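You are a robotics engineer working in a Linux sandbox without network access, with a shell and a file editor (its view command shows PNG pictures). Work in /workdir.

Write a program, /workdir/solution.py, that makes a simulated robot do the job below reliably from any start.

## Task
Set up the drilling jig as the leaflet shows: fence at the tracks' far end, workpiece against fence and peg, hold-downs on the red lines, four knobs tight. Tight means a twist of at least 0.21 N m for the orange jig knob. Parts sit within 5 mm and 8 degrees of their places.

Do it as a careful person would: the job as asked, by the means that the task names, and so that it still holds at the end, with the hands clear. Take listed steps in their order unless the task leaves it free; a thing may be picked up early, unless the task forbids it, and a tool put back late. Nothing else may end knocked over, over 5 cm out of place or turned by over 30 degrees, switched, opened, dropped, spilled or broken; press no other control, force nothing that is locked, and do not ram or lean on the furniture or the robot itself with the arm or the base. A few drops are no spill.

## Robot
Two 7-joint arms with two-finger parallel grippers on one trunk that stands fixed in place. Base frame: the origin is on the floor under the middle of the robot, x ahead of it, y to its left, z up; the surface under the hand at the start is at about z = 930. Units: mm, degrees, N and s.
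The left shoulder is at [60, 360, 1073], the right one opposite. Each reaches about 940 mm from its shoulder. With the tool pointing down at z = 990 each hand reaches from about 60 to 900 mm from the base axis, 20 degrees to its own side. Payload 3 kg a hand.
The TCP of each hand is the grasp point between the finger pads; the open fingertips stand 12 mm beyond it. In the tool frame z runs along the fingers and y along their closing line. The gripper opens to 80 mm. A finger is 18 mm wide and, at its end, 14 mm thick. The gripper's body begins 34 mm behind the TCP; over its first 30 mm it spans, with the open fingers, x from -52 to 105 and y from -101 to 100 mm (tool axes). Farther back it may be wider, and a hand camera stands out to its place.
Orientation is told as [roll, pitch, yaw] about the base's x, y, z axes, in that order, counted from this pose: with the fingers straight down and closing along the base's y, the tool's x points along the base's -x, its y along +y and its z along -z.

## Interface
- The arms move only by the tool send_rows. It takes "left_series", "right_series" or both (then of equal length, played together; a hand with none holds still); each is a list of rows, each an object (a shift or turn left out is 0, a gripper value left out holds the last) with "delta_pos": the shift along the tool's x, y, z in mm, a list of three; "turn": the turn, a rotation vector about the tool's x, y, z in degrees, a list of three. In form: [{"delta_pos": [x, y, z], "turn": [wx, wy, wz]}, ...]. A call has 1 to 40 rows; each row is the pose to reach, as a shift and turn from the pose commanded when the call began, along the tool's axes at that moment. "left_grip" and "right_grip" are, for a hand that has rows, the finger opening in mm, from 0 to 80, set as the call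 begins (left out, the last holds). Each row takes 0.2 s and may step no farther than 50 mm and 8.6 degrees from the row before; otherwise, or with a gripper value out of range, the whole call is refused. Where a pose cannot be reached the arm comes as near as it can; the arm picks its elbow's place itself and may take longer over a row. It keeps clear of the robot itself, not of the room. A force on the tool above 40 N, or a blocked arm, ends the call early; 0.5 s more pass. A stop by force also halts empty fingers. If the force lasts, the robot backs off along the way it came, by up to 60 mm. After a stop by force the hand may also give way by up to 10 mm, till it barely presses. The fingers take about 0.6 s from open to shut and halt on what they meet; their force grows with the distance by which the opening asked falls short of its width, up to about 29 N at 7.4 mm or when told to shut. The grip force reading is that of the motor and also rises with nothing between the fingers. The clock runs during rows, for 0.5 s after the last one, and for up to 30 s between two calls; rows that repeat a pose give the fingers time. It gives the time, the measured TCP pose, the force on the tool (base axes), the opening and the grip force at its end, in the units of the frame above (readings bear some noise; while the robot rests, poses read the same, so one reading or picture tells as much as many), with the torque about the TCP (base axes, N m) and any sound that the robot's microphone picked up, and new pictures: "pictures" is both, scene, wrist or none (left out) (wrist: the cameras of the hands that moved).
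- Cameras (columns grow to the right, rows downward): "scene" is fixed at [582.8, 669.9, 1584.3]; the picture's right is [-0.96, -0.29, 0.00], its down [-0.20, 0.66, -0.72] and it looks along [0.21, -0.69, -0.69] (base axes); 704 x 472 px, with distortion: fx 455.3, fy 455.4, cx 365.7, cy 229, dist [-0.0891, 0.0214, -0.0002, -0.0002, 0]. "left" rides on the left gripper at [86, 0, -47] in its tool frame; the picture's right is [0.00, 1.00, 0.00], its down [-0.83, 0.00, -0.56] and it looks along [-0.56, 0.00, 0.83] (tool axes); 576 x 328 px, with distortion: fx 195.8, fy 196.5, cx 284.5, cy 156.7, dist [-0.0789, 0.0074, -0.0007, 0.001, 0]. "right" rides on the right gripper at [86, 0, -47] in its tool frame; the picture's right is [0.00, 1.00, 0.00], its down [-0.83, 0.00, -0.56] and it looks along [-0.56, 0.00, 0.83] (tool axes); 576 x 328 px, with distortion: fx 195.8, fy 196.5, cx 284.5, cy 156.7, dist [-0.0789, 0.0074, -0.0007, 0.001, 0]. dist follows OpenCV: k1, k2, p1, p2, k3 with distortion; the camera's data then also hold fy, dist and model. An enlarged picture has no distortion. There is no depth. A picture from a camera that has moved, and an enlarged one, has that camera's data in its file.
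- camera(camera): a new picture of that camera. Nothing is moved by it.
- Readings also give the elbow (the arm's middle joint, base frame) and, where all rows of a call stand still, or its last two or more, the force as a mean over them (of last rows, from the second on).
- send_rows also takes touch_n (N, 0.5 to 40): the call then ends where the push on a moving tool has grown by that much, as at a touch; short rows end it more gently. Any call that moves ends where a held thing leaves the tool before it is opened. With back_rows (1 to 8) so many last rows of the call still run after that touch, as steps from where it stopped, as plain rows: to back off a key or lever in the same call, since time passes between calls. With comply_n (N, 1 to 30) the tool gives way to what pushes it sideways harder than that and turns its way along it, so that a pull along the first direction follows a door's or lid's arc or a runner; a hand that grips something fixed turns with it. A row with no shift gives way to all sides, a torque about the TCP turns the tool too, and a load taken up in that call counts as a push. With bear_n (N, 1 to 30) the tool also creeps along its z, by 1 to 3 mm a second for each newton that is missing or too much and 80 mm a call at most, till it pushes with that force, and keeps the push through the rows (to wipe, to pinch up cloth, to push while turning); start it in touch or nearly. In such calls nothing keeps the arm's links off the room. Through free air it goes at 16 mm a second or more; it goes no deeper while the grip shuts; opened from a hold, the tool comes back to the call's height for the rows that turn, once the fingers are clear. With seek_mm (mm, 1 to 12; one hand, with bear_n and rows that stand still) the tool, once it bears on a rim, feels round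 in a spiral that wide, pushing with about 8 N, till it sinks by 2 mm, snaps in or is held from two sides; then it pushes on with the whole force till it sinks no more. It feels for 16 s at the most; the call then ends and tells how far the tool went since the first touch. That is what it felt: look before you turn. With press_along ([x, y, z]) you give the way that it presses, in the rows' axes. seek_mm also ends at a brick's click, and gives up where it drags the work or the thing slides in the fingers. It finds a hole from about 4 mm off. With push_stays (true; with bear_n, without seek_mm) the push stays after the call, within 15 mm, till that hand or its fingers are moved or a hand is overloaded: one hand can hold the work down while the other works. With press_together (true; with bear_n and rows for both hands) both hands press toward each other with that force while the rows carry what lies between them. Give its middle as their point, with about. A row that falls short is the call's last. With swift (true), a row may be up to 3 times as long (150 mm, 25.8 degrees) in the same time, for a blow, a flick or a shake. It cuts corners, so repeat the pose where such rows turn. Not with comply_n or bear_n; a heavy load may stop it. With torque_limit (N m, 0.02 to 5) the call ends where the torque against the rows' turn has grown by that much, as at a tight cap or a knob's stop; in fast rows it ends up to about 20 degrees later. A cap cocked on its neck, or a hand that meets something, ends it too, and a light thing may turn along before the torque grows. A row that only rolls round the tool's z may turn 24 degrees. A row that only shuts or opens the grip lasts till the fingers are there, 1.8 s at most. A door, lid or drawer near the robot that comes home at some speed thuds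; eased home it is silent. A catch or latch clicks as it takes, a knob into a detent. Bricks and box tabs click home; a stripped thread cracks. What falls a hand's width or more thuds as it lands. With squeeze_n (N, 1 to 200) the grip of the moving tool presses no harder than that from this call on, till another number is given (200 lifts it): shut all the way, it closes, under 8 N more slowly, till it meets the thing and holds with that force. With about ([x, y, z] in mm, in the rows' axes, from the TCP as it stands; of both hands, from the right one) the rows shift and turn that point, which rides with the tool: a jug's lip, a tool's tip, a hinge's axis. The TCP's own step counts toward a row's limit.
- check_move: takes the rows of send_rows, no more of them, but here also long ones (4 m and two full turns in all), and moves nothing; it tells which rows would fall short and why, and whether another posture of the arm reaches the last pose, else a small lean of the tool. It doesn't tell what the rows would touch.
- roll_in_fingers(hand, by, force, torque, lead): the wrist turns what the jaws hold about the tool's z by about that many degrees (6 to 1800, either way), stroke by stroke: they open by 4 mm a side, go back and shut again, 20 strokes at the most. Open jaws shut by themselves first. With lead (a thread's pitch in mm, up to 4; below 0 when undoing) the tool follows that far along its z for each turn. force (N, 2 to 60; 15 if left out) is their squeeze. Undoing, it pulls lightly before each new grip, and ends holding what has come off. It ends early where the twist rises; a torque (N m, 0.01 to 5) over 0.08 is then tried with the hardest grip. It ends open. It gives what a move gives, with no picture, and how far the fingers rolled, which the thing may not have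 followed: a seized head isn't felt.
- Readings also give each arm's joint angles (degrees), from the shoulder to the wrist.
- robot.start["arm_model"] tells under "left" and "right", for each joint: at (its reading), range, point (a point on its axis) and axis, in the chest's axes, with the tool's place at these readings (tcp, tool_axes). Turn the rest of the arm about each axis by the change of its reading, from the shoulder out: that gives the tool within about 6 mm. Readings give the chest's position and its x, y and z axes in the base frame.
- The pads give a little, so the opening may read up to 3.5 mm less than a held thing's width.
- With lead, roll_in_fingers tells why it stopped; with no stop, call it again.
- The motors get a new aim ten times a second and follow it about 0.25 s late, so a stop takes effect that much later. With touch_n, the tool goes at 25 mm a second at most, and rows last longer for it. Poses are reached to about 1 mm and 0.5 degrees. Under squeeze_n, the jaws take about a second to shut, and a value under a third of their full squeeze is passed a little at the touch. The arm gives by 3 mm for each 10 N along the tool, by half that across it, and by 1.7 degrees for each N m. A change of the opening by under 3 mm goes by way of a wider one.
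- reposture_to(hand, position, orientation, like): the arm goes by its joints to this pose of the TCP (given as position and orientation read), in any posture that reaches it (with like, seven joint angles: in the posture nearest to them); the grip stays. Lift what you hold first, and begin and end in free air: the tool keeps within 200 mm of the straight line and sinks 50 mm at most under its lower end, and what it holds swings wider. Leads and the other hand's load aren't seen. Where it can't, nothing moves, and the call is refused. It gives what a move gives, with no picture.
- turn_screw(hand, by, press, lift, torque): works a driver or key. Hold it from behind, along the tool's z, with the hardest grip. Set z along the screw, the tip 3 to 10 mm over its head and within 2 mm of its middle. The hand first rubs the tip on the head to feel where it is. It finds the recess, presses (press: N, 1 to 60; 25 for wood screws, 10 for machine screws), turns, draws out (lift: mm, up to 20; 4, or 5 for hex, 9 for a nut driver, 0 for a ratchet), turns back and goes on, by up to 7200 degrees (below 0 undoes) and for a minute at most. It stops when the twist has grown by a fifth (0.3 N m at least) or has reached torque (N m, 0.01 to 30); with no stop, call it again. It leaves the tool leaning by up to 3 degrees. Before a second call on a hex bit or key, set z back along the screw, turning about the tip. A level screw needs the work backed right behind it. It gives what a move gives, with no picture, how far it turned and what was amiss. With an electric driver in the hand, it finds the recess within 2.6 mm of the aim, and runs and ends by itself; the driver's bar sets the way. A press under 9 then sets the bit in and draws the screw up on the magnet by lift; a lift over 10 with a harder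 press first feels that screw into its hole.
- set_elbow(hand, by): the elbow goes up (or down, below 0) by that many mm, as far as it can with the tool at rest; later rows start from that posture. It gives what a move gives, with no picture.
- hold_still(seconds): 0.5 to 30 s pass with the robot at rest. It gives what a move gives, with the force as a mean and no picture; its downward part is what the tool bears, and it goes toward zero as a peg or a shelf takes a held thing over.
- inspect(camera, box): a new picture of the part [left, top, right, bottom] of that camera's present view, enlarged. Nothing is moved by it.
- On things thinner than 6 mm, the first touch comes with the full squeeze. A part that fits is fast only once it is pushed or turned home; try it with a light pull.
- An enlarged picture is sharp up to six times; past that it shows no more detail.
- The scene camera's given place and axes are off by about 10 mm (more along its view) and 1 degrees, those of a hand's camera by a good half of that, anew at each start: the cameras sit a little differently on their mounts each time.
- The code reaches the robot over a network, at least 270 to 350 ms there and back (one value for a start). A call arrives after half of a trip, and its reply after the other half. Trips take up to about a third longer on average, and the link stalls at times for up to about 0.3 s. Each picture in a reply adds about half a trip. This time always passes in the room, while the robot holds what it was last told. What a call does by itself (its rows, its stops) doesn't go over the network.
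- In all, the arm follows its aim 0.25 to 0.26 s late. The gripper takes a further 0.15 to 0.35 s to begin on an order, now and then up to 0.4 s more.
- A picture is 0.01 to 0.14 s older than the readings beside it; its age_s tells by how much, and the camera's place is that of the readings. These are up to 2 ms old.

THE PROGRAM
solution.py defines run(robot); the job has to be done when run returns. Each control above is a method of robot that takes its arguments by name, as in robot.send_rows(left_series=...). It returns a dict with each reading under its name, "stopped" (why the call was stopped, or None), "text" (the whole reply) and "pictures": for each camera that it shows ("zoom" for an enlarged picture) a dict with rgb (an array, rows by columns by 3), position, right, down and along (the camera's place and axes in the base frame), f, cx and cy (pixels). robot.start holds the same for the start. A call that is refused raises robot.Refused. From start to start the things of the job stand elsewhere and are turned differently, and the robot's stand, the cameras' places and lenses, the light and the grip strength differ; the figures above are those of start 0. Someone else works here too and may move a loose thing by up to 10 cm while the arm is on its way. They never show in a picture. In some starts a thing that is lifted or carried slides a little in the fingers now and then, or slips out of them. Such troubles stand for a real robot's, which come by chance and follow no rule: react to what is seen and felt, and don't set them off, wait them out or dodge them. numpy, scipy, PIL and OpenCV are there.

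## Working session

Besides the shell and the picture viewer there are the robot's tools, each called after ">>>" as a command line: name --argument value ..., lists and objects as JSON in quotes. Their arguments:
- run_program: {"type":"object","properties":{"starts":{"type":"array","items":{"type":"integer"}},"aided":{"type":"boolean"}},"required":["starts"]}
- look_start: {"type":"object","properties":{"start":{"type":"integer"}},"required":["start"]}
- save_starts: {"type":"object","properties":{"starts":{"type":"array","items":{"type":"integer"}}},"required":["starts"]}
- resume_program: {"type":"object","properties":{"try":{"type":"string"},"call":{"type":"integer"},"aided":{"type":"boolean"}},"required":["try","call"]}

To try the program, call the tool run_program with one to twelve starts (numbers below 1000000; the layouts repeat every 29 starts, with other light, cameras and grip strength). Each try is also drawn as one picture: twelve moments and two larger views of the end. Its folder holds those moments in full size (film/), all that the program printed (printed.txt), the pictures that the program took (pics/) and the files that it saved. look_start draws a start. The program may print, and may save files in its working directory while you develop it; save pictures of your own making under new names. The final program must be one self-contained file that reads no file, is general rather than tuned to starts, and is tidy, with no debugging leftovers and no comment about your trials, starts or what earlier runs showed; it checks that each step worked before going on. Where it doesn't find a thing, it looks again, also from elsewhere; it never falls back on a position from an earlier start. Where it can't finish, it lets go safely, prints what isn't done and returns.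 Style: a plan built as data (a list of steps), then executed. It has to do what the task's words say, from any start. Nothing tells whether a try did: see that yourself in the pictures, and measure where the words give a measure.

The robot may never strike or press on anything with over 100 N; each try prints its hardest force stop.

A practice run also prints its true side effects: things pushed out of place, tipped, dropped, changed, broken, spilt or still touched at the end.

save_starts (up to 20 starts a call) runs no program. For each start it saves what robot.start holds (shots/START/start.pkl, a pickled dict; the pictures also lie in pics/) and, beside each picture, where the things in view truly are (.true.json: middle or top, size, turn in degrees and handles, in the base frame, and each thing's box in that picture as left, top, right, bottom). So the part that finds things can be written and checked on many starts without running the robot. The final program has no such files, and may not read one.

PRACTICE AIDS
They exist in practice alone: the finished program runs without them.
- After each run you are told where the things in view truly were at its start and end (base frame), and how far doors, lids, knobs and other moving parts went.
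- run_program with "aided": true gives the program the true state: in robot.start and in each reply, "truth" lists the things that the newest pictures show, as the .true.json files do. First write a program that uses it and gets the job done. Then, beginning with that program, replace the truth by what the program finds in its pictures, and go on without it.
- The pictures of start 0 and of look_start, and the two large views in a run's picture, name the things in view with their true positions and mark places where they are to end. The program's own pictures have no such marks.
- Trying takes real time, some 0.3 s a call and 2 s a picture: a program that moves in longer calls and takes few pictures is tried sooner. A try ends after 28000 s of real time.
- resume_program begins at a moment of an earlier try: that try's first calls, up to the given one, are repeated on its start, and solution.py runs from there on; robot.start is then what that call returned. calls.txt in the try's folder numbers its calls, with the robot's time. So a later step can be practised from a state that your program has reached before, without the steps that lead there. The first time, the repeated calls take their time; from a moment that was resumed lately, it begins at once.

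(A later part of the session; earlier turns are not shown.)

>>> run_program --starts '[15,20,27,13,1,4,7,11,16,19,23,26]' --aided true

```text
start 15: the program crashed; ended at 2929 s after 1446 calls; force stops 0; side effects: none; picture: runs/033_start15/film.png
truly, at the start (base frame, mm): stop peg middle [725.0, 445.0, 938.0], turned 10.0 degrees; walnut jig fence middle [715.0, 247.0, 958.0], turned 0.0 degrees; cherry workpiece middle [655.0, -169.0, 952.0], turned 0.0 degrees; hold-down arm middle [867.0, -213.0, 949.0], turned -134.0 degrees; hold-down arm middle [780.0, -362.0, 942.0], turned -174.0 degrees; track bolt middle [576.0, 375.0, 967.0], turned -4.0 degrees; track bolt middle [530.0, 46.0, 955.0], turned 161.0 degrees; track bolt middle [533.0, 294.0, 955.0], turned 94.0 degrees; track bolt middle [663.0, 325.0, 967.0], turned -156.0 degrees; orange jig knob middle [538.0, -210.0, 941.0], turned -104.0 degrees; orange jig knob middle [529.0, -326.0, 941.0], turned 11.0 degrees; orange jig knob middle [715.0, -258.0, 953.0], turned 88.0 degrees; orange jig knob middle [685.0, -368.0, 941.0], turned 77.0 degrees; drill table middle [710.0, 40.0, 960.0], turned -90.0 degrees; jig parts board middle [740.0, 40.0, 946.0], turned -90.0 degrees
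truly, at the end (base frame, mm): stop peg middle [758.0, 114.0, 980.0], turned -45.0 degrees; walnut jig fence middle [797.0, 39.0, 994.0], turned -90.0 degrees; cherry workpiece middle [744.0, 41.0, 988.0], turned 90.0 degrees; hold-down arm middle [729.0, 130.0, 994.0], turned 90.0 degrees; hold-down arm middle [731.0, -51.0, 994.0], turned -90.0 degrees; track bolt middle [729.0, 140.0, 992.0], turned -92.0 degrees; track bolt middle [795.0, 140.0, 992.0], turned 89.0 degrees; track bolt middle [730.0, -60.0, 992.0], turned -93.0 degrees; track bolt middle [795.0, -60.0, 992.0], turned 90.0 degrees; orange jig knob middle [729.0, 140.0, 1027.0], turned -30.0 degrees; orange jig knob middle [730.0, -60.0, 1027.0], turned 0.0 degrees; orange jig knob middle [795.0, -60.0, 1027.0], turned -43.0 degrees; orange jig knob middle [795.0, 140.0, 1027.0], turned -13.0 degrees; end chest top drawer middle [514.0, -580.0, 785.0], slid to 0.0 (shut 0.0, open 420.0); spare bar lamp middle [527.0, 767.0, 941.0], turned -172.0 degrees; long cardboard box middle [740.0, -680.0, 1030.0], turned -178.0 degrees
truly, parts that move: end chest top drawer slides from 0 (shut) to 420 (open) mm: 0 at the start, 0 to 0 on the way, 0 at the end; end chest second drawer slides from 0 (shut) to 420 (open) mm: 0 at the start, 0 to 0 on the way, 0 at the end
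Traceback (most recent call last):
  File "solution.py", line 2344, in run
    raise SystemError(f'test build {done[-1:]}')
SystemError: test build [(17, 1442)]

start 20: the program crashed; ended at 2752 s after 1419 calls; force stops 0; side effects: none; picture: runs/033_start20/film.png
truly, at the start (base frame, mm): stop peg middle [887.0, 213.0, 964.0], turned 114.0 degrees; walnut jig fence middle [715.0, 147.0, 958.0], turned 0.0 degrees; cherry workpiece middle [655.0, -269.0, 952.0], turned 0.0 degrees; hold-down arm middle [787.0, -348.0, 949.0], turned -1.0 degrees; hold-down arm middle [637.0, -481.0, 937.0], turned -88.0 degrees; track bolt middle [534.0, -36.0, 955.0], turned 50.0 degrees; track bolt middle [734.0, 366.0, 955.0], turned -146.0 degrees; track bolt middle [884.0, 45.0, 967.0], turned -4.0 degrees; track bolt middle [651.0, 199.0, 967.0], turned -104.0 degrees; orange jig knob middle [519.0, -328.0, 941.0], turned 105.0 degrees; orange jig knob middle [524.0, -439.0, 941.0], turned -85.0 degrees; orange jig knob middle [710.0, -350.0, 953.0], turned 97.0 degrees; orange jig knob middle [613.0, -405.0, 953.0], turned 45.0 degrees; drill table middle [710.0, -60.0, 960.0], turned -90.0 degrees; jig parts board middle [740.0, -60.0, 946.0], turned -90.0 degrees
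truly, at the end (base frame, mm): stop peg middle [758.0, 13.0, 980.0], turned 99.0 degrees; walnut jig fence middle [797.0, -61.0, 994.0], turned 90.0 degrees; cherry workpiece middle [743.0, -60.0, 988.0], turned -90.0 degrees; hold-down arm middle [729.0, 30.0, 994.0], turned 90.0 degrees; hold-down arm middle [730.0, -151.0, 994.0], turned -90.0 degrees; track bolt middle [796.0, 39.0, 992.0], turned 90.0 degrees; track bolt middle [729.0, -161.0, 992.0], turned -92.0 degrees; track bolt middle [795.0, -161.0, 992.0], turned 89.0 degrees; track bolt middle [729.0, 40.0, 992.0], turned -92.0 degrees; orange jig knob middle [729.0, 40.0, 1027.0], turned -30.0 degrees; orange jig knob middle [796.0, 39.0, 1027.0], turned -162.0 degrees; orange jig knob middle [795.0, -161.0, 1027.0], turned 106.0 degrees; orange jig knob middle [729.0, -161.0, 1027.0], turned -134.0 degrees; spare bar lamp middle [528.0, 667.0, 941.0], turned -172.0 degrees
Traceback (most recent call last):
  File "solution.py", line 2344, in run
    raise SystemError(f'test build {done[-1:]}')
SystemError: test build [(17, 1414)]

start 27: the program crashed; ended at 2904 s after 1429 calls; force stops 1, the hardest at 40 N; side effects: none; picture: runs/033_start27/film.png
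truly, at the start (base frame, mm): stop peg middle [829.0, 386.0, 952.0], turned -65.0 degrees; walnut jig fence middle [765.0, 197.0, 958.0], turned 0.0 degrees; cherry workpiece middle [705.0, -219.0, 952.0], turned 0.0 degrees; hold-down arm middle [584.0, -377.0, 942.0], turned 93.0 degrees; hold-down arm middle [864.0, -341.0, 949.0], turned -21.0 degrees; track bolt middle [616.0, 297.0, 967.0], turned 41.0 degrees; track bolt middle [582.0, 119.0, 955.0], turned -144.0 degrees; track bolt middle [639.0, 407.0, 938.0], turned 0.0 degrees; track bolt middle [912.0, 45.0, 967.0], turned 39.0 degrees; orange jig knob middle [665.0, -295.0, 953.0], turned -180.0 degrees; orange jig knob middle [666.0, -416.0, 945.0], turned -11.0 degrees; orange jig knob middle [769.0, -292.0, 953.0], turned -81.0 degrees; orange jig knob middle [846.0, -408.0, 941.0], turned 90.0 degrees; drill table middle [760.0, -10.0, 960.0], turned -90.0 degrees
truly, at the end (base frame, mm): stop peg middle [806.0, 62.0, 980.0], turned -135.0 degrees; walnut jig fence middle [844.0, -13.0, 994.0], turned -90.0 degrees; cherry workpiece middle [791.0, -11.0, 988.0], turned -90.0 degrees; hold-down arm middle [778.0, -102.0, 994.0], turned -91.0 degrees; hold-down arm middle [777.0, 79.0, 994.0], turned 89.0 degrees; track bolt middle [777.0, 88.0, 992.0], turned 88.0 degrees; track bolt middle [843.0, 88.0, 992.0], turned -90.0 degrees; track bolt middle [777.0, -112.0, 992.0], turned -93.0 degrees; orange jig knob middle [777.0, -112.0, 1027.0], turned 165.0 degrees; orange jig knob middle [777.0, 88.0, 1027.0], turned 106.0 degrees; orange jig knob middle [843.0, -112.0, 1027.0], turned -178.0 degrees; orange jig knob middle [843.0, 88.0, 1027.0], turned 123.0 degrees; spare bar lamp middle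 [577.0, 717.0, 941.0], turned -172.0 degrees; end chest top drawer middle [564.0, -630.0, 785.0], slid to 0.0 (shut 0.0, open 420.0)
truly, parts that move: end chest top drawer slides from 0 (shut) to 420 (open) mm: 0 at the start, 0 to 0 on the way, 0 at the end
Traceback (most recent call last):
  File "solution.py", line 2344, in run
    raise SystemError(f'test build {done[-1:]}')
SystemError: test build [(17, 1425)]

start 13: the program crashed; ended at 3830 s after 1957 calls; force stops 0; side effects: none; picture: runs/033_start13/film.png
truly, at the start (base frame, mm): stop peg middle [887.0, 373.0, 964.0], turned 103.0 degrees; walnut jig fence middle [757.0, 230.0, 958.0], turned 1.0 degrees; cherry workpiece middle [655.0, -169.0, 952.0], turned 0.0 degrees; hold-down arm middle [810.0, -151.0, 958.0], turned 156.0 degrees; hold-down arm middle [831.0, -313.0, 949.0], turned -163.0 degrees; track bolt middle [744.0, 292.0, 967.0], turned 100.0 degrees; track bolt middle [844.0, 395.0, 967.0], turned -37.0 degrees; track bolt middle [874.0, 300.0, 967.0], turned -66.0 degrees; track bolt middle [529.0, 416.0, 955.0], turned -135.0 degrees; orange jig knob middle [588.0, -245.0, 953.0], turned -117.0 degrees; orange jig knob middle [620.0, -403.0, 941.0], turned -149.0 degrees; orange jig knob middle [680.0, -285.0, 953.0], turned 128.0 degrees; orange jig knob middle [739.0, -385.0, 941.0], turned 147.0 degrees; drill table middle [710.0, 40.0, 960.0], turned -90.0 degrees; jig parts board middle [740.0, 40.0, 946.0], turned -90.0 degrees
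truly, at the end (base frame, mm): stop peg middle [758.0, 114.0, 980.0], turned 15.0 degrees; walnut jig fence middle [795.0, 39.0, 994.0], turned -90.0 degrees; cherry workpiece middle [742.0, 41.0, 988.0], turned -90.0 degrees; hold-down arm middle [731.0, 130.0, 994.0], turned 90.0 degrees; hold-down arm middle [729.0, -52.0, 994.0], turned -90.0 degrees; track bolt middle [795.0, 140.0, 992.0], turned 88.0 degrees; track bolt middle [730.0, -60.0, 992.0], turned 88.0 degrees; track bolt middle [731.0, 140.0, 992.0], turned -93.0 degrees; track bolt middle [795.0, -60.0, 992.0], turned 90.0 degrees; orange jig knob middle [795.0, 140.0, 1027.0], turned -135.0 degrees; orange jig knob middle [731.0, 140.0, 1027.0], turned 90.0 degrees; orange jig knob middle [795.0, -60.0, 1027.0], turned 15.0 degrees; orange jig knob middle [730.0, -60.0, 1027.0], turned -180.0 degrees; end chest top drawer middle [514.0, -580.0, 785.0], slid to 0.0 (shut 0.0, open 420.0); spare bar lamp middle [528.0, 767.0, 941.0], turned -172.0 degrees; long cardboard box middle [740.0, -680.0, 1030.0], turned -178.0 degrees
truly, parts that move: end chest top drawer slides from 0 (shut) to 420 (open) mm: 0 at the start, 0 to 0 on the way, 0 at the end; end chest second drawer slides from 0 (shut) to 420 (open) mm: 0 at the start, 0 to 0 on the way, 0 at the end
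Traceback (most recent call last):
  File "solution.py", line 2344, in run
    raise SystemError(f'test build {done[-1:]}')
SystemError: test build [(17, 1951)]

start 1: the program crashed; ended at 3458 s after 1686 calls; force stops 0; side effects: none; picture: runs/033_start1/film.png
truly, at the start (base frame, mm): stop peg middle [900.0, 240.0, 964.0], turned 117.0 degrees; walnut jig fence middle [715.0, 147.0, 958.0], turned 0.0 degrees; cherry workpiece middle [655.0, -269.0, 952.0], turned 0.0 degrees; hold-down arm middle [666.0, -488.0, 937.0], turned 39.0 degrees; hold-down arm middle [791.0, -325.0, 949.0], turned -126.0 degrees; track bolt middle [530.0, 123.0, 955.0], turned -22.0 degrees; track bolt middle [592.0, 357.0, 955.0], turned 155.0 degrees; track bolt middle [681.0, 358.0, 937.0], turned 89.0 degrees; track bolt middle [522.0, 235.0, 955.0], turned -10.0 degrees; orange jig knob middle [507.0, -296.0, 941.0], turned -170.0 degrees; orange jig knob middle [540.0, -426.0, 941.0], turned 168.0 degrees; orange jig knob middle [622.0, -374.0, 953.0], turned -111.0 degrees; orange jig knob middle [690.0, -410.0, 953.0], turned -180.0 degrees; drill table middle [710.0, -60.0, 960.0], turned -90.0 degrees; jig parts board middle [740.0, -60.0, 946.0], turned -90.0 degrees
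truly, at the end (base frame, mm): stop peg middle [759.0, 14.0, 980.0], turned -106.0 degrees; walnut jig fence middle [797.0, -60.0, 994.0], turned -90.0 degrees; cherry workpiece middle [743.0, -61.0, 988.0], turned 90.0 degrees; hold-down arm middle [730.0, -151.0, 994.0], turned -91.0 degrees; hold-down arm middle [730.0, 32.0, 994.0], turned 90.0 degrees; track bolt middle [796.0, 40.0, 992.0], turned -90.0 degrees; track bolt middle [796.0, -160.0, 992.0], turned 90.0 degrees; track bolt middle [731.0, -160.0, 992.0], turned -92.0 degrees; track bolt middle [730.0, 40.0, 992.0], turned -93.0 degrees; orange jig knob middle [731.0, -160.0, 1027.0], turned -74.0 degrees; orange jig knob middle [796.0, 40.0, 1027.0], turned -103.0 degrees; orange jig knob middle [796.0, -160.0, 1027.0], turned -133.0 degrees; orange jig knob middle [730.0, 40.0, 1027.0], turned -150.0 degrees; spare bar lamp middle [527.0, 667.0, 941.0], turned -172.0 degrees; end chest top drawer middle [514.0, -680.0, 785.0], slid to 0.0 (shut 0.0, open 420.0)
truly, parts that move: end chest top drawer slides from 0 (shut) to 420 (open) mm: 0 at the start, 0 to 0 on the way, 0 at the end
Traceback (most recent call last):
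  File "solution.py", line 2344, in run
    raise SystemError(f'test build {done[-1:]}')
SystemError: test build [(17, 1681)]

start 4: the program crashed; ended at 3698 s after 1738 calls; force stops 0; side effects: none; picture: runs/033_start4/film.png
truly, at the start (base frame, mm): stop peg middle [842.0, 325.0, 964.0], turned 93.0 degrees; walnut jig fence middle [715.0, 247.0, 958.0], turned 0.0 degrees; cherry workpiece middle [655.0, -169.0, 952.0], turned 0.0 degrees; hold-down arm middle [527.0, -97.0, 942.0], turned -74.0 degrees; hold-down arm middle [585.0, -381.0, 937.0], turned -122.0 degrees; track bolt middle [802.0, 439.0, 955.0], turned 11.0 degrees; track bolt middle [638.0, 300.0, 967.0], turned 111.0 degrees; track bolt middle [888.0, 304.0, 967.0], turned 99.0 degrees; track bolt middle [906.0, 246.0, 967.0], turned 127.0 degrees; orange jig knob middle [615.0, -245.0, 953.0], turned 180.0 degrees; orange jig knob middle [637.0, -318.0, 953.0], turned 3.0 degrees; orange jig knob middle [778.0, -194.0, 953.0], turned -27.0 degrees; orange jig knob middle [744.0, -296.0, 953.0], turned 161.0 degrees; drill table middle [710.0, 40.0, 960.0], turned -90.0 degrees; jig parts board middle [740.0, 40.0, 946.0], turned -90.0 degrees
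truly, at the end (base frame, mm): stop peg middle [758.0, 114.0, 980.0], turned 93.0 degrees; walnut jig fence middle [796.0, 40.0, 994.0], turned 90.0 degrees; cherry workpiece middle [743.0, 41.0, 988.0], turned 90.0 degrees; hold-down arm middle [730.0, -51.0, 994.0], turned -91.0 degrees; hold-down arm middle [731.0, 131.0, 994.0], turned 90.0 degrees; track bolt middle [731.0, 140.0, 992.0], turned 88.0 degrees; track bolt middle [795.0, 140.0, 992.0], turned 87.0 degrees; track bolt middle [795.0, -60.0, 992.0], turned 88.0 degrees; track bolt middle [730.0, -60.0, 992.0], turned -92.0 degrees; orange jig knob middle [730.0, -60.0, 1027.0], turned -180.0 degrees; orange jig knob middle [731.0, 140.0, 1027.0], turned -149.0 degrees; orange jig knob middle [795.0, 140.0, 1027.0], turned -75.0 degrees; orange jig knob middle [795.0, -60.0, 1027.0], turned 76.0 degrees; end chest top drawer middle [514.0, -580.0, 785.0], slid to 0.0 (shut 0.0, open 420.0); spare bar lamp middle [528.0, 767.0, 941.0], turned -172.0 degrees; long cardboard box middle [740.0, -680.0, 1030.0], turned -178.0 degrees
truly, parts that move: end chest top drawer slides from 0 (shut) to 420 (open) mm: 0 at the start, 0 to 0 on the way, 0 at the end; end chest second drawer slides from 0 (shut) to 420 (open) mm: 0 at the start, 0 to 0 on the way, 0 at the end
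Traceback (most recent call last):
  File "solution.py", line 2344, in run
    raise SystemError(f'test build {done[-1:]}')
SystemError: test build [(17, 1733)]

start 7: the program crashed; ended at 2640 s after 1248 calls; force stops 0; side effects: none; picture: runs/033_start7/film.png
truly, at the start (base frame, mm): stop peg middle [889.0, 362.0, 964.0], turned 39.0 degrees; walnut jig fence middle [715.0, 247.0, 958.0], turned 0.0 degrees; cherry workpiece middle [655.0, -169.0, 952.0], turned 0.0 degrees; hold-down arm middle [810.0, -186.0, 958.0], turned -128.0 degrees; hold-down arm middle [785.0, -380.0, 937.0], turned 153.0 degrees; track bolt middle [523.0, 345.0, 955.0], turned -115.0 degrees; track bolt middle [843.0, 377.0, 967.0], turned 135.0 degrees; track bolt middle [544.0, 107.0, 955.0], turned 106.0 degrees; track bolt middle [589.0, 322.0, 967.0], turned -34.0 degrees; orange jig knob middle [535.0, -207.0, 941.0], turned 103.0 degrees; orange jig knob middle [589.0, -274.0, 953.0], turned 150.0 degrees; orange jig knob middle [712.0, -258.0, 953.0], turned 73.0 degrees; orange jig knob middle [648.0, -368.0, 941.0], turned -87.0 degrees; drill table middle [710.0, 40.0, 960.0], turned -90.0 degrees; jig parts board middle [740.0, 40.0, 946.0], turned -90.0 degrees
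truly, at the end (base frame, mm): stop peg middle [758.0, 113.0, 980.0], turned 13.0 degrees; walnut jig fence middle [794.0, 41.0, 994.0], turned 90.0 degrees; cherry workpiece middle [664.0, -143.0, 952.0], turned 1.0 degrees; hold-down arm middle [810.0, -186.0, 958.0], turned -128.0 degrees; hold-down arm middle [785.0, -380.0, 937.0], turned 153.0 degrees; track bolt middle [795.0, -60.0, 992.0], turned -92.0 degrees; track bolt middle [729.0, 140.0, 992.0], turned -90.0 degrees; track bolt middle [794.0, 140.0, 992.0], turned 90.0 degrees; track bolt middle [729.0, -60.0, 992.0], turned -88.0 degrees; orange jig knob middle [535.0, -207.0, 941.0], turned 103.0 degrees; orange jig knob middle [795.0, -60.0, 1027.0], turned 15.0 degrees; orange jig knob middle [750.0, -143.0, 957.0], turned -8.0 degrees; orange jig knob middle [794.0, 140.0, 1027.0], turned -75.0 degrees; drill table middle [710.0, 40.0, 960.0], turned -90.0 degrees; jig parts board middle [740.0, 40.0, 946.0], turned -90.0 degrees; end chest top drawer middle [514.0, -580.0, 785.0], slid to 0.0 (shut 0.0, open 420.0)
truly, parts that move: end chest top drawer slides from 0 (shut) to 420 (open) mm: 0 at the start, 0 to 0 on the way, 0 at the end
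Traceback (most recent call last):
  File "solution.py", line 2344, in run
    raise SystemError(f'test build {done[-1:]}')
SystemError: test build [(12, 1126)]

start 11: the program crashed; ended at 2239 s after 1073 calls; force stops 0; side effects: none; picture: runs/033_start11/film.png
truly, at the start (base frame, mm): stop peg middle [804.0, 438.0, 964.0], turned -128.0 degrees; walnut jig fence middle [712.0, 338.0, 958.0], turned 163.0 degrees; cherry workpiece middle [655.0, -119.0, 952.0], turned 0.0 degrees; hold-down arm middle [780.0, -120.0, 958.0], turned -118.0 degrees; hold-down arm middle [786.0, -298.0, 943.0], turned -78.0 degrees; track bolt middle [563.0, 438.0, 967.0], turned -50.0 degrees; track bolt middle [549.0, 154.0, 955.0], turned -177.0 degrees; track bolt middle [850.0, 452.0, 967.0], turned -130.0 degrees; track bolt middle [904.0, 367.0, 967.0], turned 83.0 degrees; orange jig knob middle [615.0, -195.0, 953.0], turned 180.0 degrees; orange jig knob middle [615.0, -260.0, 953.0], turned 180.0 degrees; orange jig knob middle [717.0, -195.0, 953.0], turned -119.0 degrees; orange jig knob middle [775.0, -227.0, 953.0], turned -84.0 degrees; drill table middle [710.0, 90.0, 960.0], turned -90.0 degrees; jig parts board middle [740.0, 90.0, 946.0], turned -90.0 degrees
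truly, at the end (base frame, mm): stop peg middle [758.0, 163.0, 980.0], turned -39.0 degrees; walnut jig fence middle [796.0, 89.0, 994.0], turned 90.0 degrees; cherry workpiece middle [689.0, -111.0, 964.0], turned 2.0 degrees; hold-down arm middle [780.0, -120.0, 958.0], turned -118.0 degrees; hold-down arm middle [786.0, -298.0, 943.0], turned -78.0 degrees; track bolt middle [795.0, -10.0, 992.0], turned -91.0 degrees; track bolt middle [796.0, 189.0, 992.0], turned 90.0 degrees; track bolt middle [729.0, -10.0, 992.0], turned -90.0 degrees; track bolt middle [729.0, 190.0, 992.0], turned -90.0 degrees; orange jig knob middle [671.0, -75.0, 953.0], turned -150.0 degrees; orange jig knob middle [615.0, -260.0, 953.0], turned 180.0 degrees; orange jig knob middle [796.0, 189.0, 1027.0], turned -135.0 degrees; orange jig knob middle [795.0, -10.0, 1027.0], turned 136.0 degrees; drill table middle [710.0, 90.0, 960.0], turned -90.0 degrees; jig parts board middle [740.0, 90.0, 946.0], turned -90.0 degrees; long cardboard box middle [740.0, -630.0, 1030.0], turned -178.0 degrees
Traceback (most recent call last):
  File "solution.py", line 2344, in run
    raise SystemError(f'test build {done[-1:]}')
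SystemError: test build [(12, 860)]

start 16: the program crashed; ended at 2976 s after 1396 calls; force stops 0; side effects: none; picture: runs/033_start16/film.png
truly, at the start (base frame, mm): stop peg middle [866.0, 428.0, 964.0], turned -23.0 degrees; walnut jig fence middle [765.0, 297.0, 958.0], turned 0.0 degrees; cherry workpiece middle [705.0, -119.0, 952.0], turned 0.0 degrees; hold-down arm middle [727.0, -335.0, 937.0], turned 150.0 degrees; hold-down arm middle [843.0, -160.0, 949.0], turned 0.0 degrees; track bolt middle [666.0, 511.0, 938.0], turned 3.0 degrees; track bolt middle [613.0, 101.0, 967.0], turned 44.0 degrees; track bolt middle [937.0, 358.0, 967.0], turned 145.0 degrees; track bolt middle [576.0, 429.0, 955.0], turned 57.0 degrees; orange jig knob middle [613.0, -233.0, 953.0], turned 109.0 degrees; orange jig knob middle [665.0, -260.0, 953.0], turned -180.0 degrees; orange jig knob middle [803.0, -237.0, 953.0], turned 125.0 degrees; orange jig knob middle [740.0, -260.0, 953.0], turned -180.0 degrees; drill table middle [760.0, 90.0, 960.0], turned -90.0 degrees; jig parts board middle [790.0, 90.0, 946.0], turned -90.0 degrees
truly, at the end (base frame, mm): stop peg middle [806.0, 162.0, 980.0], turned -103.0 degrees; walnut jig fence middle [846.0, 88.0, 994.0], turned -89.0 degrees; cherry workpiece middle [793.0, 89.0, 988.0], turned -89.0 degrees; hold-down arm middle [777.0, 180.0, 994.0], turned 91.0 degrees; hold-down arm middle [782.0, -3.0, 994.0], turned -89.0 degrees; track bolt middle [782.0, -12.0, 992.0], turned -91.0 degrees; track bolt middle [843.0, 189.0, 992.0], turned 91.0 degrees; track bolt middle [777.0, 188.0, 992.0], turned -91.0 degrees; track bolt middle [847.0, -11.0, 992.0], turned 91.0 degrees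; orange jig knob middle [777.0, 188.0, 1027.0], turned 47.0 degrees; orange jig knob middle [843.0, 189.0, 1027.0], turned -161.0 degrees; orange jig knob middle [847.0, -11.0, 1027.0], turned 3.0 degrees; orange jig knob middle [782.0, -12.0, 1027.0], turned 76.0 degrees; end chest top drawer middle [564.0, -530.0, 785.0], slid to 0.0 (shut 0.0, open 420.0)
truly, parts that move: end chest top drawer slides from 0 (shut) to 420 (open) mm: 0 at the start, 0 to 0 on the way, 0 at the end; end chest second drawer slides from 0 (shut) to 420 (open) mm: 0 at the start, 0 to 0 on the way, 0 at the end
Traceback (most recent call last):
  File "solution.py", line 2344, in run
    raise SystemError(f'test build {done[-1:]}')
SystemError: test build [(17, 1392)]

start 19: the program crashed; ended at 4001 s after 2009 calls; force stops 0; side effects: none; picture: runs/033_start19/film.png
truly, at the start (base frame, mm): stop peg middle [769.0, 381.0, 964.0], turned 59.0 degrees; walnut jig fence middle [715.0, 247.0, 958.0], turned 0.0 degrees; cherry workpiece middle [655.0, -169.0, 952.0], turned 0.0 degrees; hold-down arm middle [760.0, -305.0, 948.0], turned 87.0 degrees; hold-down arm middle [837.0, -231.0, 949.0], turned -113.0 degrees; track bolt middle [797.0, 434.0, 955.0], turned 107.0 degrees; track bolt middle [544.0, 280.0, 955.0], turned -104.0 degrees; track bolt middle [740.0, 342.0, 967.0], turned -104.0 degrees; track bolt middle [894.0, 261.0, 967.0], turned -150.0 degrees; orange jig knob middle [523.0, -186.0, 941.0], turned -22.0 degrees; orange jig knob middle [534.0, -309.0, 941.0], turned -145.0 degrees; orange jig knob middle [700.0, -236.0, 953.0], turned 41.0 degrees; orange jig knob middle [616.0, -347.0, 943.0], turned 5.0 degrees; drill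 table middle [710.0, 40.0, 960.0], turned -90.0 degrees; jig parts board middle [740.0, 40.0, 946.0], turned -90.0 degrees
truly, at the end (base frame, mm): stop peg middle [758.0, 113.0, 980.0], turned 76.0 degrees; walnut jig fence middle [797.0, 38.0, 994.0], turned 90.0 degrees; cherry workpiece middle [744.0, 40.0, 988.0], turned -90.0 degrees; hold-down arm middle [731.0, 130.0, 994.0], turned 89.0 degrees; hold-down arm middle [730.0, -52.0, 994.0], turned -91.0 degrees; track bolt middle [796.0, 139.0, 992.0], turned 90.0 degrees; track bolt middle [729.0, -61.0, 992.0], turned -92.0 degrees; track bolt middle [795.0, -61.0, 992.0], turned -91.0 degrees; track bolt middle [731.0, 139.0, 992.0], turned 90.0 degrees; orange jig knob middle [729.0, -61.0, 1027.0], turned 0.0 degrees; orange jig knob middle [539.0, -166.0, 944.0], turned 158.0 degrees; orange jig knob middle [795.0, -61.0, 1027.0], turned -104.0 degrees; orange jig knob middle [796.0, 139.0, 1027.0], turned 45.0 degrees; drill table middle [710.0, 39.0, 960.0], turned -90.0 degrees; jig parts board middle [740.0, 40.0, 946.0], turned -90.0 degrees; spare bar lamp middle [528.0, 767.0, 941.0], turned -172.0 degrees
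Traceback (most recent call last):
  File "solution.py", line 2344, in run
    raise SystemError(f'test build {done[-1:]}')
SystemError: test build [(16, 1972)]

start 23: the program crashed; ended at 4000 s after 1879 calls; force stops 0; side effects: none; picture: runs/033_start23/film.png
truly, at the start (base frame, mm): stop peg middle [772.0, 400.0, 938.0], turned 9.0 degrees; walnut jig fence middle [715.0, 197.0, 958.0], turned 0.0 degrees; cherry workpiece middle [655.0, -219.0, 952.0], turned 0.0 degrees; hold-down arm middle [678.0, -430.0, 937.0], turned -47.0 degrees; hold-down arm middle [823.0, -307.0, 949.0], turned 55.0 degrees; track bolt middle [733.0, 379.0, 955.0], turned -147.0 degrees; track bolt middle [522.0, 97.0, 937.0], turned 9.0 degrees; track bolt middle [883.0, 262.0, 967.0], turned 47.0 degrees; track bolt middle [515.0, 250.0, 937.0], turned 179.0 degrees; orange jig knob middle [578.0, -283.0, 953.0], turned 178.0 degrees; orange jig knob middle [637.0, -324.0, 953.0], turned -115.0 degrees; orange jig knob middle [718.0, -299.0, 953.0], turned 128.0 degrees; orange jig knob middle [714.0, -367.0, 953.0], turned 59.0 degrees; drill table middle [710.0, -10.0, 960.0], turned -90.0 degrees; jig parts board middle [740.0, -10.0, 946.0], turned -90.0 degrees
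truly, at the end (base frame, mm): stop peg middle [758.0, 64.0, 981.0], turned -146.0 degrees; walnut jig fence middle [796.0, -9.0, 994.0], turned 90.0 degrees; cherry workpiece middle [743.0, -9.0, 988.0], turned 90.0 degrees; hold-down arm middle [686.0, -369.0, 943.0], turned -53.0 degrees; hold-down arm middle [730.0, 83.0, 994.0], turned 90.0 degrees; track bolt middle [795.0, 90.0, 992.0], turned -92.0 degrees; track bolt middle [731.0, -110.0, 992.0], turned 91.0 degrees; track bolt middle [795.0, -110.0, 992.0], turned -92.0 degrees; track bolt middle [731.0, 91.0, 992.0], turned -90.0 degrees; orange jig knob middle [578.0, -283.0, 953.0], turned 178.0 degrees; orange jig knob middle [637.0, -324.0, 953.0], turned -115.0 degrees; orange jig knob middle [795.0, -110.0, 1027.0], turned 31.0 degrees; orange jig knob middle [795.0, 90.0, 1027.0], turned 135.0 degrees; drill table middle [710.0, -10.0, 960.0], turned -90.0 degrees; jig parts board middle [740.0, -10.0, 946.0], turned -90.0 degrees
Traceback (most recent call last):
  File "solution.py", line 2344, in run
    raise SystemError(f'test build {done[-1:]}')
SystemError: test build [(14, 1842)]

start 26: the program crashed; ended at 3028 s after 1227 calls; force stops 0; side effects: none; picture: runs/033_start26/film.png
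truly, at the start (base frame, mm): stop peg middle [755.0, 409.0, 964.0], turned -30.0 degrees; walnut jig fence middle [697.0, 258.0, 958.0], turned -176.0 degrees; cherry workpiece middle [655.0, -169.0, 952.0], turned 0.0 degrees; hold-down arm middle [839.0, -235.0, 949.0], turned -30.0 degrees; hold-down arm middle [792.0, -341.0, 943.0], turned -165.0 degrees; track bolt middle [880.0, 327.0, 967.0], turned -59.0 degrees; track bolt middle [838.0, 406.0, 967.0], turned 122.0 degrees; track bolt middle [906.0, 150.0, 967.0], turned -47.0 degrees; track bolt middle [570.0, 317.0, 967.0], turned 75.0 degrees; orange jig knob middle [542.0, -262.0, 941.0], turned 101.0 degrees; orange jig knob middle [570.0, -369.0, 941.0], turned 11.0 degrees; orange jig knob middle [675.0, -284.0, 953.0], turned -145.0 degrees; orange jig knob middle [651.0, -359.0, 941.0], turned -92.0 degrees; drill table middle [710.0, 40.0, 960.0], turned -90.0 degrees; jig parts board middle [740.0, 40.0, 946.0], turned -90.0 degrees
truly, at the end (base frame, mm): stop peg middle [758.0, 113.0, 980.0], turned -54.0 degrees; walnut jig fence middle [795.0, 39.0, 994.0], turned 90.0 degrees; cherry workpiece middle [661.0, -155.0, 952.0], turned -6.0 degrees; hold-down arm middle [839.0, -235.0, 949.0], turned -30.0 degrees; hold-down arm middle [792.0, -341.0, 943.0], turned -165.0 degrees; track bolt middle [795.0, -60.0, 992.0], turned -92.0 degrees; track bolt middle [794.0, 140.0, 992.0], turned 87.0 degrees; track bolt middle [846.0, 109.0, 950.0], turned -27.0 degrees; track bolt middle [730.0, 140.0, 992.0], turned 90.0 degrees; orange jig knob middle [795.0, -60.0, 1027.0], turned -105.0 degrees; orange jig knob middle [570.0, -369.0, 941.0], turned 11.0 degrees; orange jig knob middle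 [760.0, -141.0, 953.0], turned -180.0 degrees; orange jig knob middle [794.0, 140.0, 1027.0], turned -135.0 degrees; jig parts board middle [740.0, 40.0, 946.0], turned -90.0 degrees; drill table middle [710.0, 40.0, 960.0], turned -90.0 degrees; leaflet middle [1055.0, -6.0, 1063.0], turned -93.0 degrees
truly, parts that move: end chest top drawer slides from 0 (shut) to 420 (open) mm: 0 at the start, 0 to 0 on the way, 0 at the end; end chest second drawer slides from 0 (shut) to 420 (open) mm: 0 at the start, 0 to 0 on the way, 0 at the end
Traceback (most recent call last):
  File "solution.py", line 2344, in run
    raise SystemError(f'test build {done[-1:]}')
SystemError: test build [(11, 1123)]
```

```bash
cd /workdir; cp dev/final_029.py solution.py; for s in 7 11 26; do echo "#### $s"; grep -E "STEP|DROP|TROUBLE|ROOM|ASIDE|PUSH|Error" runs/033_start$s/log.txt | tail -42 | cut -c1-170; done
```

```text
#### 7
[1035 1976s] ROOM True {} bolt [-183.  182.  -41.] [ 0.    0.99 -0.14]
[1115 2157s] PUSH bolt [ 1.  0. -0.] 109.9
[1126 2181s] === STEP 12 workpiece
[1141 2205s] DROP work any [ -52. -193.   21.]
[1143 2207s] TROUBLE the work slipped out of the fingers
[1153 2226s] ROOM False {} work [ -47. -184.  -26.] [ 0. -0.  1.]
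[1153 2226s] ASIDE False knob [ 750.   -142.58  957.41]
[1153 2226s] ROOM False {'anyhow': True} work [ -47. -184.  -26.] [ 0. -0.  1.]
[1153 2226s] TROUBLE there is no work that can be taken
[1170 2290s] ROOM False {} work [ -47. -183.  -26.] [0. 0. 1.]
[1170 2290s] ASIDE False knob [ 750.   -142.58  957.41]
[1170 2290s] ROOM False {'anyhow': True} work [ -47. -183.  -26.] [0. 0. 1.]
[1170 2290s] TROUBLE there is no work that can be taken
[1176 2330s] ROOM False {} work [ -46. -183.  -25.] [-0.   -0.01  1.  ]
[1176 2330s] ASIDE False knob [ 750.   -142.58  957.41]
[1176 2330s] ROOM False {'anyhow': True} work [ -46. -183.  -25.] [-0.   -0.01  1.  ]
[1176 2330s] TROUBLE there is no work that can be taken
[1194 2394s] ROOM False {} work [ -47. -184.  -26.] [-0.  0.  1.]
[1194 2394s] ASIDE False knob [ 750.   -142.58  957.41]
[1194 2394s] ROOM False {'anyhow': True} work [ -47. -184.  -26.] [-0.  0.  1.]
[1194 2394s] TROUBLE there is no work that can be taken
[1200 2434s] ROOM False {} work [ -46. -184.  -26.] [-0.  0.  1.]
[1200 2434s] ASIDE False knob [ 750.   -142.58  957.41]
[1200 2434s] ROOM False {'anyhow': True} work [ -46. -184.  -26.] [-0.  0.  1.]
[1200 2434s] TROUBLE there is no work that can be taken
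[1218 2498s] ROOM False {} work [ -47. -184.  -26.] [-0.  0.  1.]
[1218 2498s] ASIDE False knob [ 750.   -142.58  957.41]
[1218 2498s] ROOM False {'anyhow': True} work [ -47. -184.  -26.] [-0.  0.  1.]
[1218 2498s] TROUBLE there is no work that can be taken
[1224 2537s] ROOM False {} work [ -47. -184.  -26.] [-0.  0.  1.]
[1224 2537s] ASIDE False knob [ 750.   -142.58  957.41]
[1224 2537s] ROOM False {'anyhow': True} work [ -47. -184.  -26.] [-0.  0.  1.]
[1224 2537s] TROUBLE there is no work that can be taken
[1242 2600s] ROOM False {} work [ -46. -184.  -26.] [-0.  0.  1.]
[1242 2600s] ASIDE False knob [ 750.   -142.58  957.41]
[1242 2600s] ROOM False {'anyhow': True} work [ -46. -184.  -26.] [-0.  0.  1.]
[1242 2600s] TROUBLE there is no work that can be taken
[1248 2639s] ROOM False {} work [ -46. -184.  -26.] [-0.  0.  1.]
[1248 2639s] ASIDE False knob [ 750.   -142.58  957.41]
[1248 2639s] ROOM False {'anyhow': True} work [ -46. -184.  -26.] [-0.  0.  1.]
[1248 2639s] TROUBLE there is no work that can be taken
[1248 2639s] TROUBLE workpiece failed 10 times
#### 11
[892 1825s] TROUBLE no hand gets at it
[989 2003s] ROOM False {} work [ -21. -200.  -13.] [-0.43  0.01  0.9 ]
[989 2003s] ASIDE False knob [668.19 -75.16 969.72]
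[989 2003s] ASIDE False hold [ 780.8  -120.6   958.15]
[989 2003s] ROOM False {'anyhow': True} work [ -21. -200.  -13.] [-0.43  0.01  0.9 ]
[989 2003s] TROUBLE there is no work that can be taken
[995 2026s] ROOM False {} work [ -21. -201.  -14.] [-0.46  0.    0.89]
[995 2026s] ASIDE False knob [668.19 -75.16 969.72]
[995 2026s] ASIDE False hold [ 780.8  -120.6   958.15]
[995 2026s] ROOM False {'anyhow': True} work [ -21. -201.  -14.] [-0.46  0.    0.89]
[995 2026s] TROUBLE there is no work that can be taken
[1015 2076s] ROOM False {} work [ -22. -201.  -14.] [-0.46  0.    0.89]
[1015 2076s] ASIDE False knob [668.19 -75.16 969.72]
[1015 2076s] ASIDE False hold [ 780.8  -120.6   958.15]
[1015 2076s] ROOM False {'anyhow': True} work [ -22. -201.  -14.] [-0.46  0.    0.89]
[1015 2076s] TROUBLE there is no work that can be taken
[1021 2099s] ROOM False {} work [ -21. -201.  -14.] [-0.46  0.    0.89]
[1021 2099s] ASIDE False knob [668.19 -75.16 969.72]
[1021 2099s] ASIDE False hold [ 780.8  -120.6   958.15]
[1021 2099s] ROOM False {'anyhow': True} work [ -21. -201.  -14.] [-0.46  0.    0.89]
[1021 2099s] TROUBLE there is no work that can be taken
[1041 2147s] ROOM False {} work [ -21. -201.  -14.] [-0.46  0.    0.89]
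[1041 2147s] ASIDE False knob [668.19 -75.16 969.72]
[1041 2147s] ASIDE False hold [ 780.8  -120.6   958.15]
[1041 2147s] ROOM False {'anyhow': True} work [ -21. -201.  -14.] [-0.46  0.    0.89]
[1041 2147s] TROUBLE there is no work that can be taken
[1047 2167s] ROOM False {} work [ -21. -201.  -14.] [-0.46  0.    0.89]
[1047 2167s] ASIDE False knob [668.19 -75.16 969.72]
[1047 2167s] ASIDE False hold [ 780.8  -120.6   958.15]
[1047 2167s] ROOM False {'anyhow': True} work [ -21. -201.  -14.] [-0.46  0.    0.89]
[1047 2167s] TROUBLE there is no work that can be taken
[1067 2214s] ROOM False {} work [ -21. -201.  -14.] [-0.46  0.    0.89]
[1067 2214s] ASIDE False knob [668.19 -75.16 969.72]
[1067 2214s] ASIDE False hold [ 780.8  -120.6   958.15]
[1067 2214s] ROOM False {'anyhow': True} work [ -21. -201.  -14.] [-0.46  0.    0.89]
[1067 2214s] TROUBLE there is no work that can be taken
[1073 2238s] ROOM False {} work [ -21. -201.  -14.] [-0.46  0.    0.89]
[1073 2238s] ASIDE False knob [668.19 -75.16 969.72]
[1073 2238s] ASIDE False hold [ 780.8  -120.6   958.15]
[1073 2238s] ROOM False {'anyhow': True} work [ -21. -201.  -14.] [-0.46  0.    0.89]
[1073 2238s] TROUBLE there is no work that can be taken
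[1073 2238s] TROUBLE workpiece failed 10 times
#### 26
[1123 2528s] === STEP 11 right clamp bolt
[1129 2547s] ROOM False {} bolt [136.  70. -28.] [-0.98  0.   -0.19]
[1129 2547s] ASIDE False work [856.99 235.19 957.39]
[1129 2547s] ROOM False {'anyhow': True} bolt [136.  70. -28.] [-0.98  0.   -0.19]
[1129 2547s] TROUBLE there is no bolt that can be taken
[1135 2592s] ROOM False {} bolt [136.  70. -28.] [-0.98  0.   -0.19]
[1135 2592s] ASIDE False work [856.99 235.19 957.39]
[1135 2592s] ROOM False {'anyhow': True} bolt [136.  70. -28.] [-0.98  0.   -0.19]
[1135 2592s] TROUBLE there is no bolt that can be taken
[1152 2657s] ROOM False {} bolt [136.  70. -28.] [-0.98  0.   -0.19]
[1152 2657s] ASIDE False work [856.99 235.19 957.39]
[1152 2657s] ROOM False {'anyhow': True} bolt [136.  70. -28.] [-0.98  0.   -0.19]
[1152 2657s] TROUBLE there is no bolt that can be taken
[1158 2702s] ROOM False {} bolt [137.  70. -28.] [-0.98  0.   -0.19]
[1158 2702s] ASIDE False work [856.99 235.19 957.39]
[1158 2702s] ROOM False {'anyhow': True} bolt [137.  70. -28.] [-0.98  0.   -0.19]
[1158 2702s] TROUBLE there is no bolt that can be taken
[1175 2766s] ROOM False {} bolt [137.  70. -27.] [-0.98 -0.02 -0.18]
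[1175 2766s] ASIDE False work [856.99 235.19 957.39]
[1175 2766s] ROOM False {'anyhow': True} bolt [137.  70. -27.] [-0.98 -0.02 -0.18]
[1175 2766s] TROUBLE there is no bolt that can be taken
[1181 2810s] ROOM False {} bolt [137.  70. -28.] [-0.98  0.   -0.19]
[1181 2810s] ASIDE False work [856.99 235.19 957.39]
[1181 2810s] ROOM False {'anyhow': True} bolt [137.  70. -28.] [-0.98  0.   -0.19]
[1181 2810s] TROUBLE there is no bolt that can be taken
[1198 2876s] ROOM False {} bolt [136.  70. -28.] [-0.98  0.   -0.19]
[1198 2876s] ASIDE False work [856.99 235.19 957.39]
[1198 2876s] ROOM False {'anyhow': True} bolt [136.  70. -28.] [-0.98  0.   -0.19]
[1198 2876s] TROUBLE there is no bolt that can be taken
[1204 2918s] ROOM False {} bolt [136.  70. -28.] [-0.98 -0.   -0.19]
[1204 2918s] ASIDE False work [856.99 235.19 957.39]
[1204 2918s] ROOM False {'anyhow': True} bolt [136.  70. -28.] [-0.98 -0.   -0.19]
[1204 2918s] TROUBLE there is no bolt that can be taken
[1221 2984s] ROOM False {} bolt [136.  70. -28.] [-0.98  0.   -0.19]
[1221 2984s] ASIDE False work [856.99 235.19 957.39]
[1221 2984s] ROOM False {'anyhow': True} bolt [136.  70. -28.] [-0.98  0.   -0.19]
[1221 2984s] TROUBLE there is no bolt that can be taken
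[1227 3027s] ROOM False {} bolt [136.  70. -28.] [-0.98 -0.   -0.19]
[1227 3027s] ASIDE False work [856.99 235.19 957.39]
[1227 3027s] ROOM False {'anyhow': True} bolt [136.  70. -28.] [-0.98 -0.   -0.19]
[1227 3027s] TROUBLE there is no bolt that can be taken
[1227 3027s] TROUBLE right clamp bolt failed 10 times
```

```bash
cd /workdir && for s in 15 20 27 13 1 4 7 11 16 19 23 26; do echo "$s drops $(grep -c DROP runs/033_start$s/log.txt) room $(grep -c ROOM runs/033_start$s/log.txt) troubles $(grep -c TROUBLE runs/033_start$s/log.txt)"; done; grep -n -B6 -A4 -iE "above 40|overload|force on the tool (rose|was|exceed)" runs/033_start27/log.txt | cut -c1-330 | head -40
```

```text
15 drops 7 room 3 troubles 8
20 drops 8 room 2 troubles 10
27 drops 4 room 4 troubles 5
13 drops 7 room 3 troubles 13
1 drops 9 room 4 troubles 11
4 drops 8 room 11 troubles 10
7 drops 5 room 19 troubles 17
11 drops 5 room 16 troubles 16
16 drops 7 room 2 troubles 7
19 drops 10 room 2 troubles 14
23 drops 6 room 7 troubles 11
26 drops 6 room 38 troubles 22
```

```bash
cd /workdir && grep -n -E "stop|above|blocked" runs/033_start27/log.txt | grep -v -E "STEP|torque" | cut -c1-400 | head -5; echo; grep -E "STEP|DROP|TROUBLE|ROOM|ASIDE|PUSH|Error" runs/033_start26/log.txt | awk -F'[[ ]' '$2<1123' | cut -c1-140 | tail -50; echo; grep -E "STEP|DROP|TROUBLE|ROOM|ASIDE|PUSH|Error" runs/033_start11/log.txt | awk -F'[[ ]' '$2<989 && $2>850' | cut -c1-140; ls runs/033_start7 runs/033_start7/film
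```

```text
4:[6 12s]   l 26 {'touch_n': 3} [711.5, -12.3, 990.2] [0.0, 0.0, 0.0] F [1.1, -0.7, 0.3] M [0.03, 0.01, 0.01] g 0.0 q [24, 42, 8, 68, -6, 70, 32] stopped in row 13 (left hand): TOUCH 
80:[160 258s]   l 12 {'touch_n': 2.5} [775.5, 272.5, 980.2] [0.0, 40.2, -91.1] F [0.5, -0.1, 0.0] M [-0.03, 0.01, 0.01] g 6.7 q [23, 44, -10, 71, -33, 79, -66] stopped in row 12 (left hand): TOUCH 
148:[274 499s]   l 40 {'touch_n': 22} [733.3, 158.2, 972.0] [0.1, -15.1, -90.3] F [-0.1, 0.8, 1.1] M [-0.01, 0.01, 0.01] g 1.5 q [-23, 40, 47, 91, -16, 56, -67] stopped in row 28 (left hand): the force on the tool passed its limit at 40 N (the readings are from after the stop) 
149:[274 499s] TROUBLE the left hand did not get there: stopped in row 28 (left hand): the force on the tool passed its limit at 40 N (the readings are from after the stop); the commanded pose is now the measured one
223:[401 756s]   l 12 {'touch_n': 2.5} [791.2, 336.5, 980.0] [-0.2, 0.3, -60.4] F [-0.1, 1.0, 1.0] M [0.0, -0.02, 0.02] g 7.1 q [-14, 40, 22, 76, -15, 67, -51] stopped in row 11 (left hand): TOUCH 

[527 1010s] === STEP 5 parts still behind the table
[527 1010s] ASIDE False bolt [540.11 169.49 937.18]
[527 1010s] === STEP 6 fence
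[550 1053s] DROP fence wall [  8. 162.  37.]
[552 1056s] TROUBLE the fence slipped out of the fingers
[657 1270s] TROUBLE the fence has been moved
[697 1350s] TROUBLE the fence is no longer where it lay
[733 1422s] === STEP 7 right fence knob
[753 1465s] DROP knob wall [  50. -165.   53.]
[755 1468s] TROUBLE the knob slipped out of the fingers
[792 1538s] === STEP 8 left fence knob
[811 1596s] DROP knob any [-65. -67.  22.]
[813 1599s] TROUBLE the knob slipped out of the fingers
[851 1666s] === STEP 9 table back in its place
[851 1666s] === STEP 10 left clamp bolt
[867 1704s] DROP bolt wall [157. 107.  50.]
[869 1706s] TROUBLE the bolt slipped out of the fingers
[911 1807s] PUSH bolt [-0.41  0.91  0.  ] 45
[923 1835s] ROOM True {} bolt [-189.  169.  -41.] [ 0.    0.99 -0.14]
[926 1853s] ROOM False {} bolt [137.  69. -28.] [-0.98 -0.   -0.19]
[926 1853s] ASIDE False work [856.99 235.19 957.39]
[926 1853s] ROOM False {'anyhow': True} bolt [137.  69. -28.] [-0.98 -0.   -0.19]
[926 1853s] TROUBLE there is no bolt that can be taken
[951 1936s] ROOM False {} bolt [136.  70. -28.] [-0.98 -0.   -0.19]
[951 1936s] ASIDE False work [856.99 235.19 957.39]
[951 1936s] ROOM False {'anyhow': True} bolt [136.  70. -28.] [-0.98 -0.   -0.19]
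[954 1970s] PUSH bolt [-0.41  0.91  0.  ] 45
[967 2002s] ROOM True {} bolt [-191.  172.  -42.] [ 0.01  0.99 -0.14]
[970 2020s] ROOM False {} bolt [136.  70. -28.] [-0.98  0.   -0.19]
[970 2020s] ASIDE False work [856.99 235.19 957.39]
[970 2020s] ROOM False {'anyhow': True} bolt [136.  70. -28.] [-0.98  0.   -0.19]
[973 2054s] PUSH bolt [-1.  0.  0.] 70
[986 2085s] ROOM True {} bolt [-244.  133.  -41.] [-0.    0.99 -0.14]
[989 2108s] ROOM False {} bolt [136.  70. -28.] [-0.98 -0.   -0.19]
[989 2108s] ASIDE False work [856.99 235.19 957.39]
[989 2108s] ROOM False {'anyhow': True} bolt [136.  70. -28.] [-0.98 -0.   -0.19]
[992 2142s] PUSH bolt [-0.71 -0.71  0.  ] 100
[1004 2173s] ROOM True {} bolt [-250.   65.  -41.] [-0.    0.99 -0.14]
[1007 2194s] ROOM False {} bolt [136.  70. -28.] [-0.98  0.   -0.19]
[1007 2194s] ASIDE False work [856.99 235.19 957.39]
[1007 2194s] ROOM False {'anyhow': True} bolt [136.  70. -28.] [-0.98  0.   -0.19]
[1010 2228s] PUSH bolt [0. 1. 0.] 45
[1023 2261s] ROOM True {} bolt [-180.  181.  -41.] [ 0.    0.99 -0.14]
[1026 2284s] ROOM False {} bolt [136.  70. -28.] [-0.98  0.   -0.19]
[1026 2284s] ASIDE False work [856.99 235.19 957.39]
[1026 2284s] ROOM False {'anyhow': True} bolt [136.  70. -28.] [-0.98  0.   -0.19]
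[1030 2320s] PUSH bolt [-0.14  0.99  0.  ] 70
[1041 2351s] ROOM True {} bolt [-185.  222.  -41.] [ 0.    0.99 -0.14]
[1041 2351s] TROUBLE there is no bolt that can be taken
[1111 2496s] PUSH bolt [ 1. -0.  0.] 109.1

[860 1754s] === STEP 12 workpiece
[878 1794s] DROP work spot [ -21. -194.   14.]
[880 1797s] TROUBLE the work slipped out of the fingers
[892 1825s] TROUBLE no hand gets at it
runs/033_start7:
calls.txt
film
film.png
log.txt
pics
printed.txt
replies.pkl
solution.py
state0.pkl
state1.pkl
state10.pkl
state11.pkl
state12.pkl
state2.pkl
state3.pkl
state4.pkl
state5.pkl
state6.pkl
state7.pkl
state8.pkl
state9.pkl
stuck1153.pkl
stuck1170.pkl
stuck1176.pkl
stuck1194.pkl
stuck1200.pkl
stuck1218.pkl
stuck1224.pkl
stuck1242.pkl
stuck1248.pkl

runs/033_start7/film:
00_0s.png
01_51s.png
02_140s.png
03_227s.png
04_361s.png
05_691s.png
06_861s.png
07_1180s.png
08_1452s.png
09_1786s.png
10_2464s.png
11_2640s.png
```

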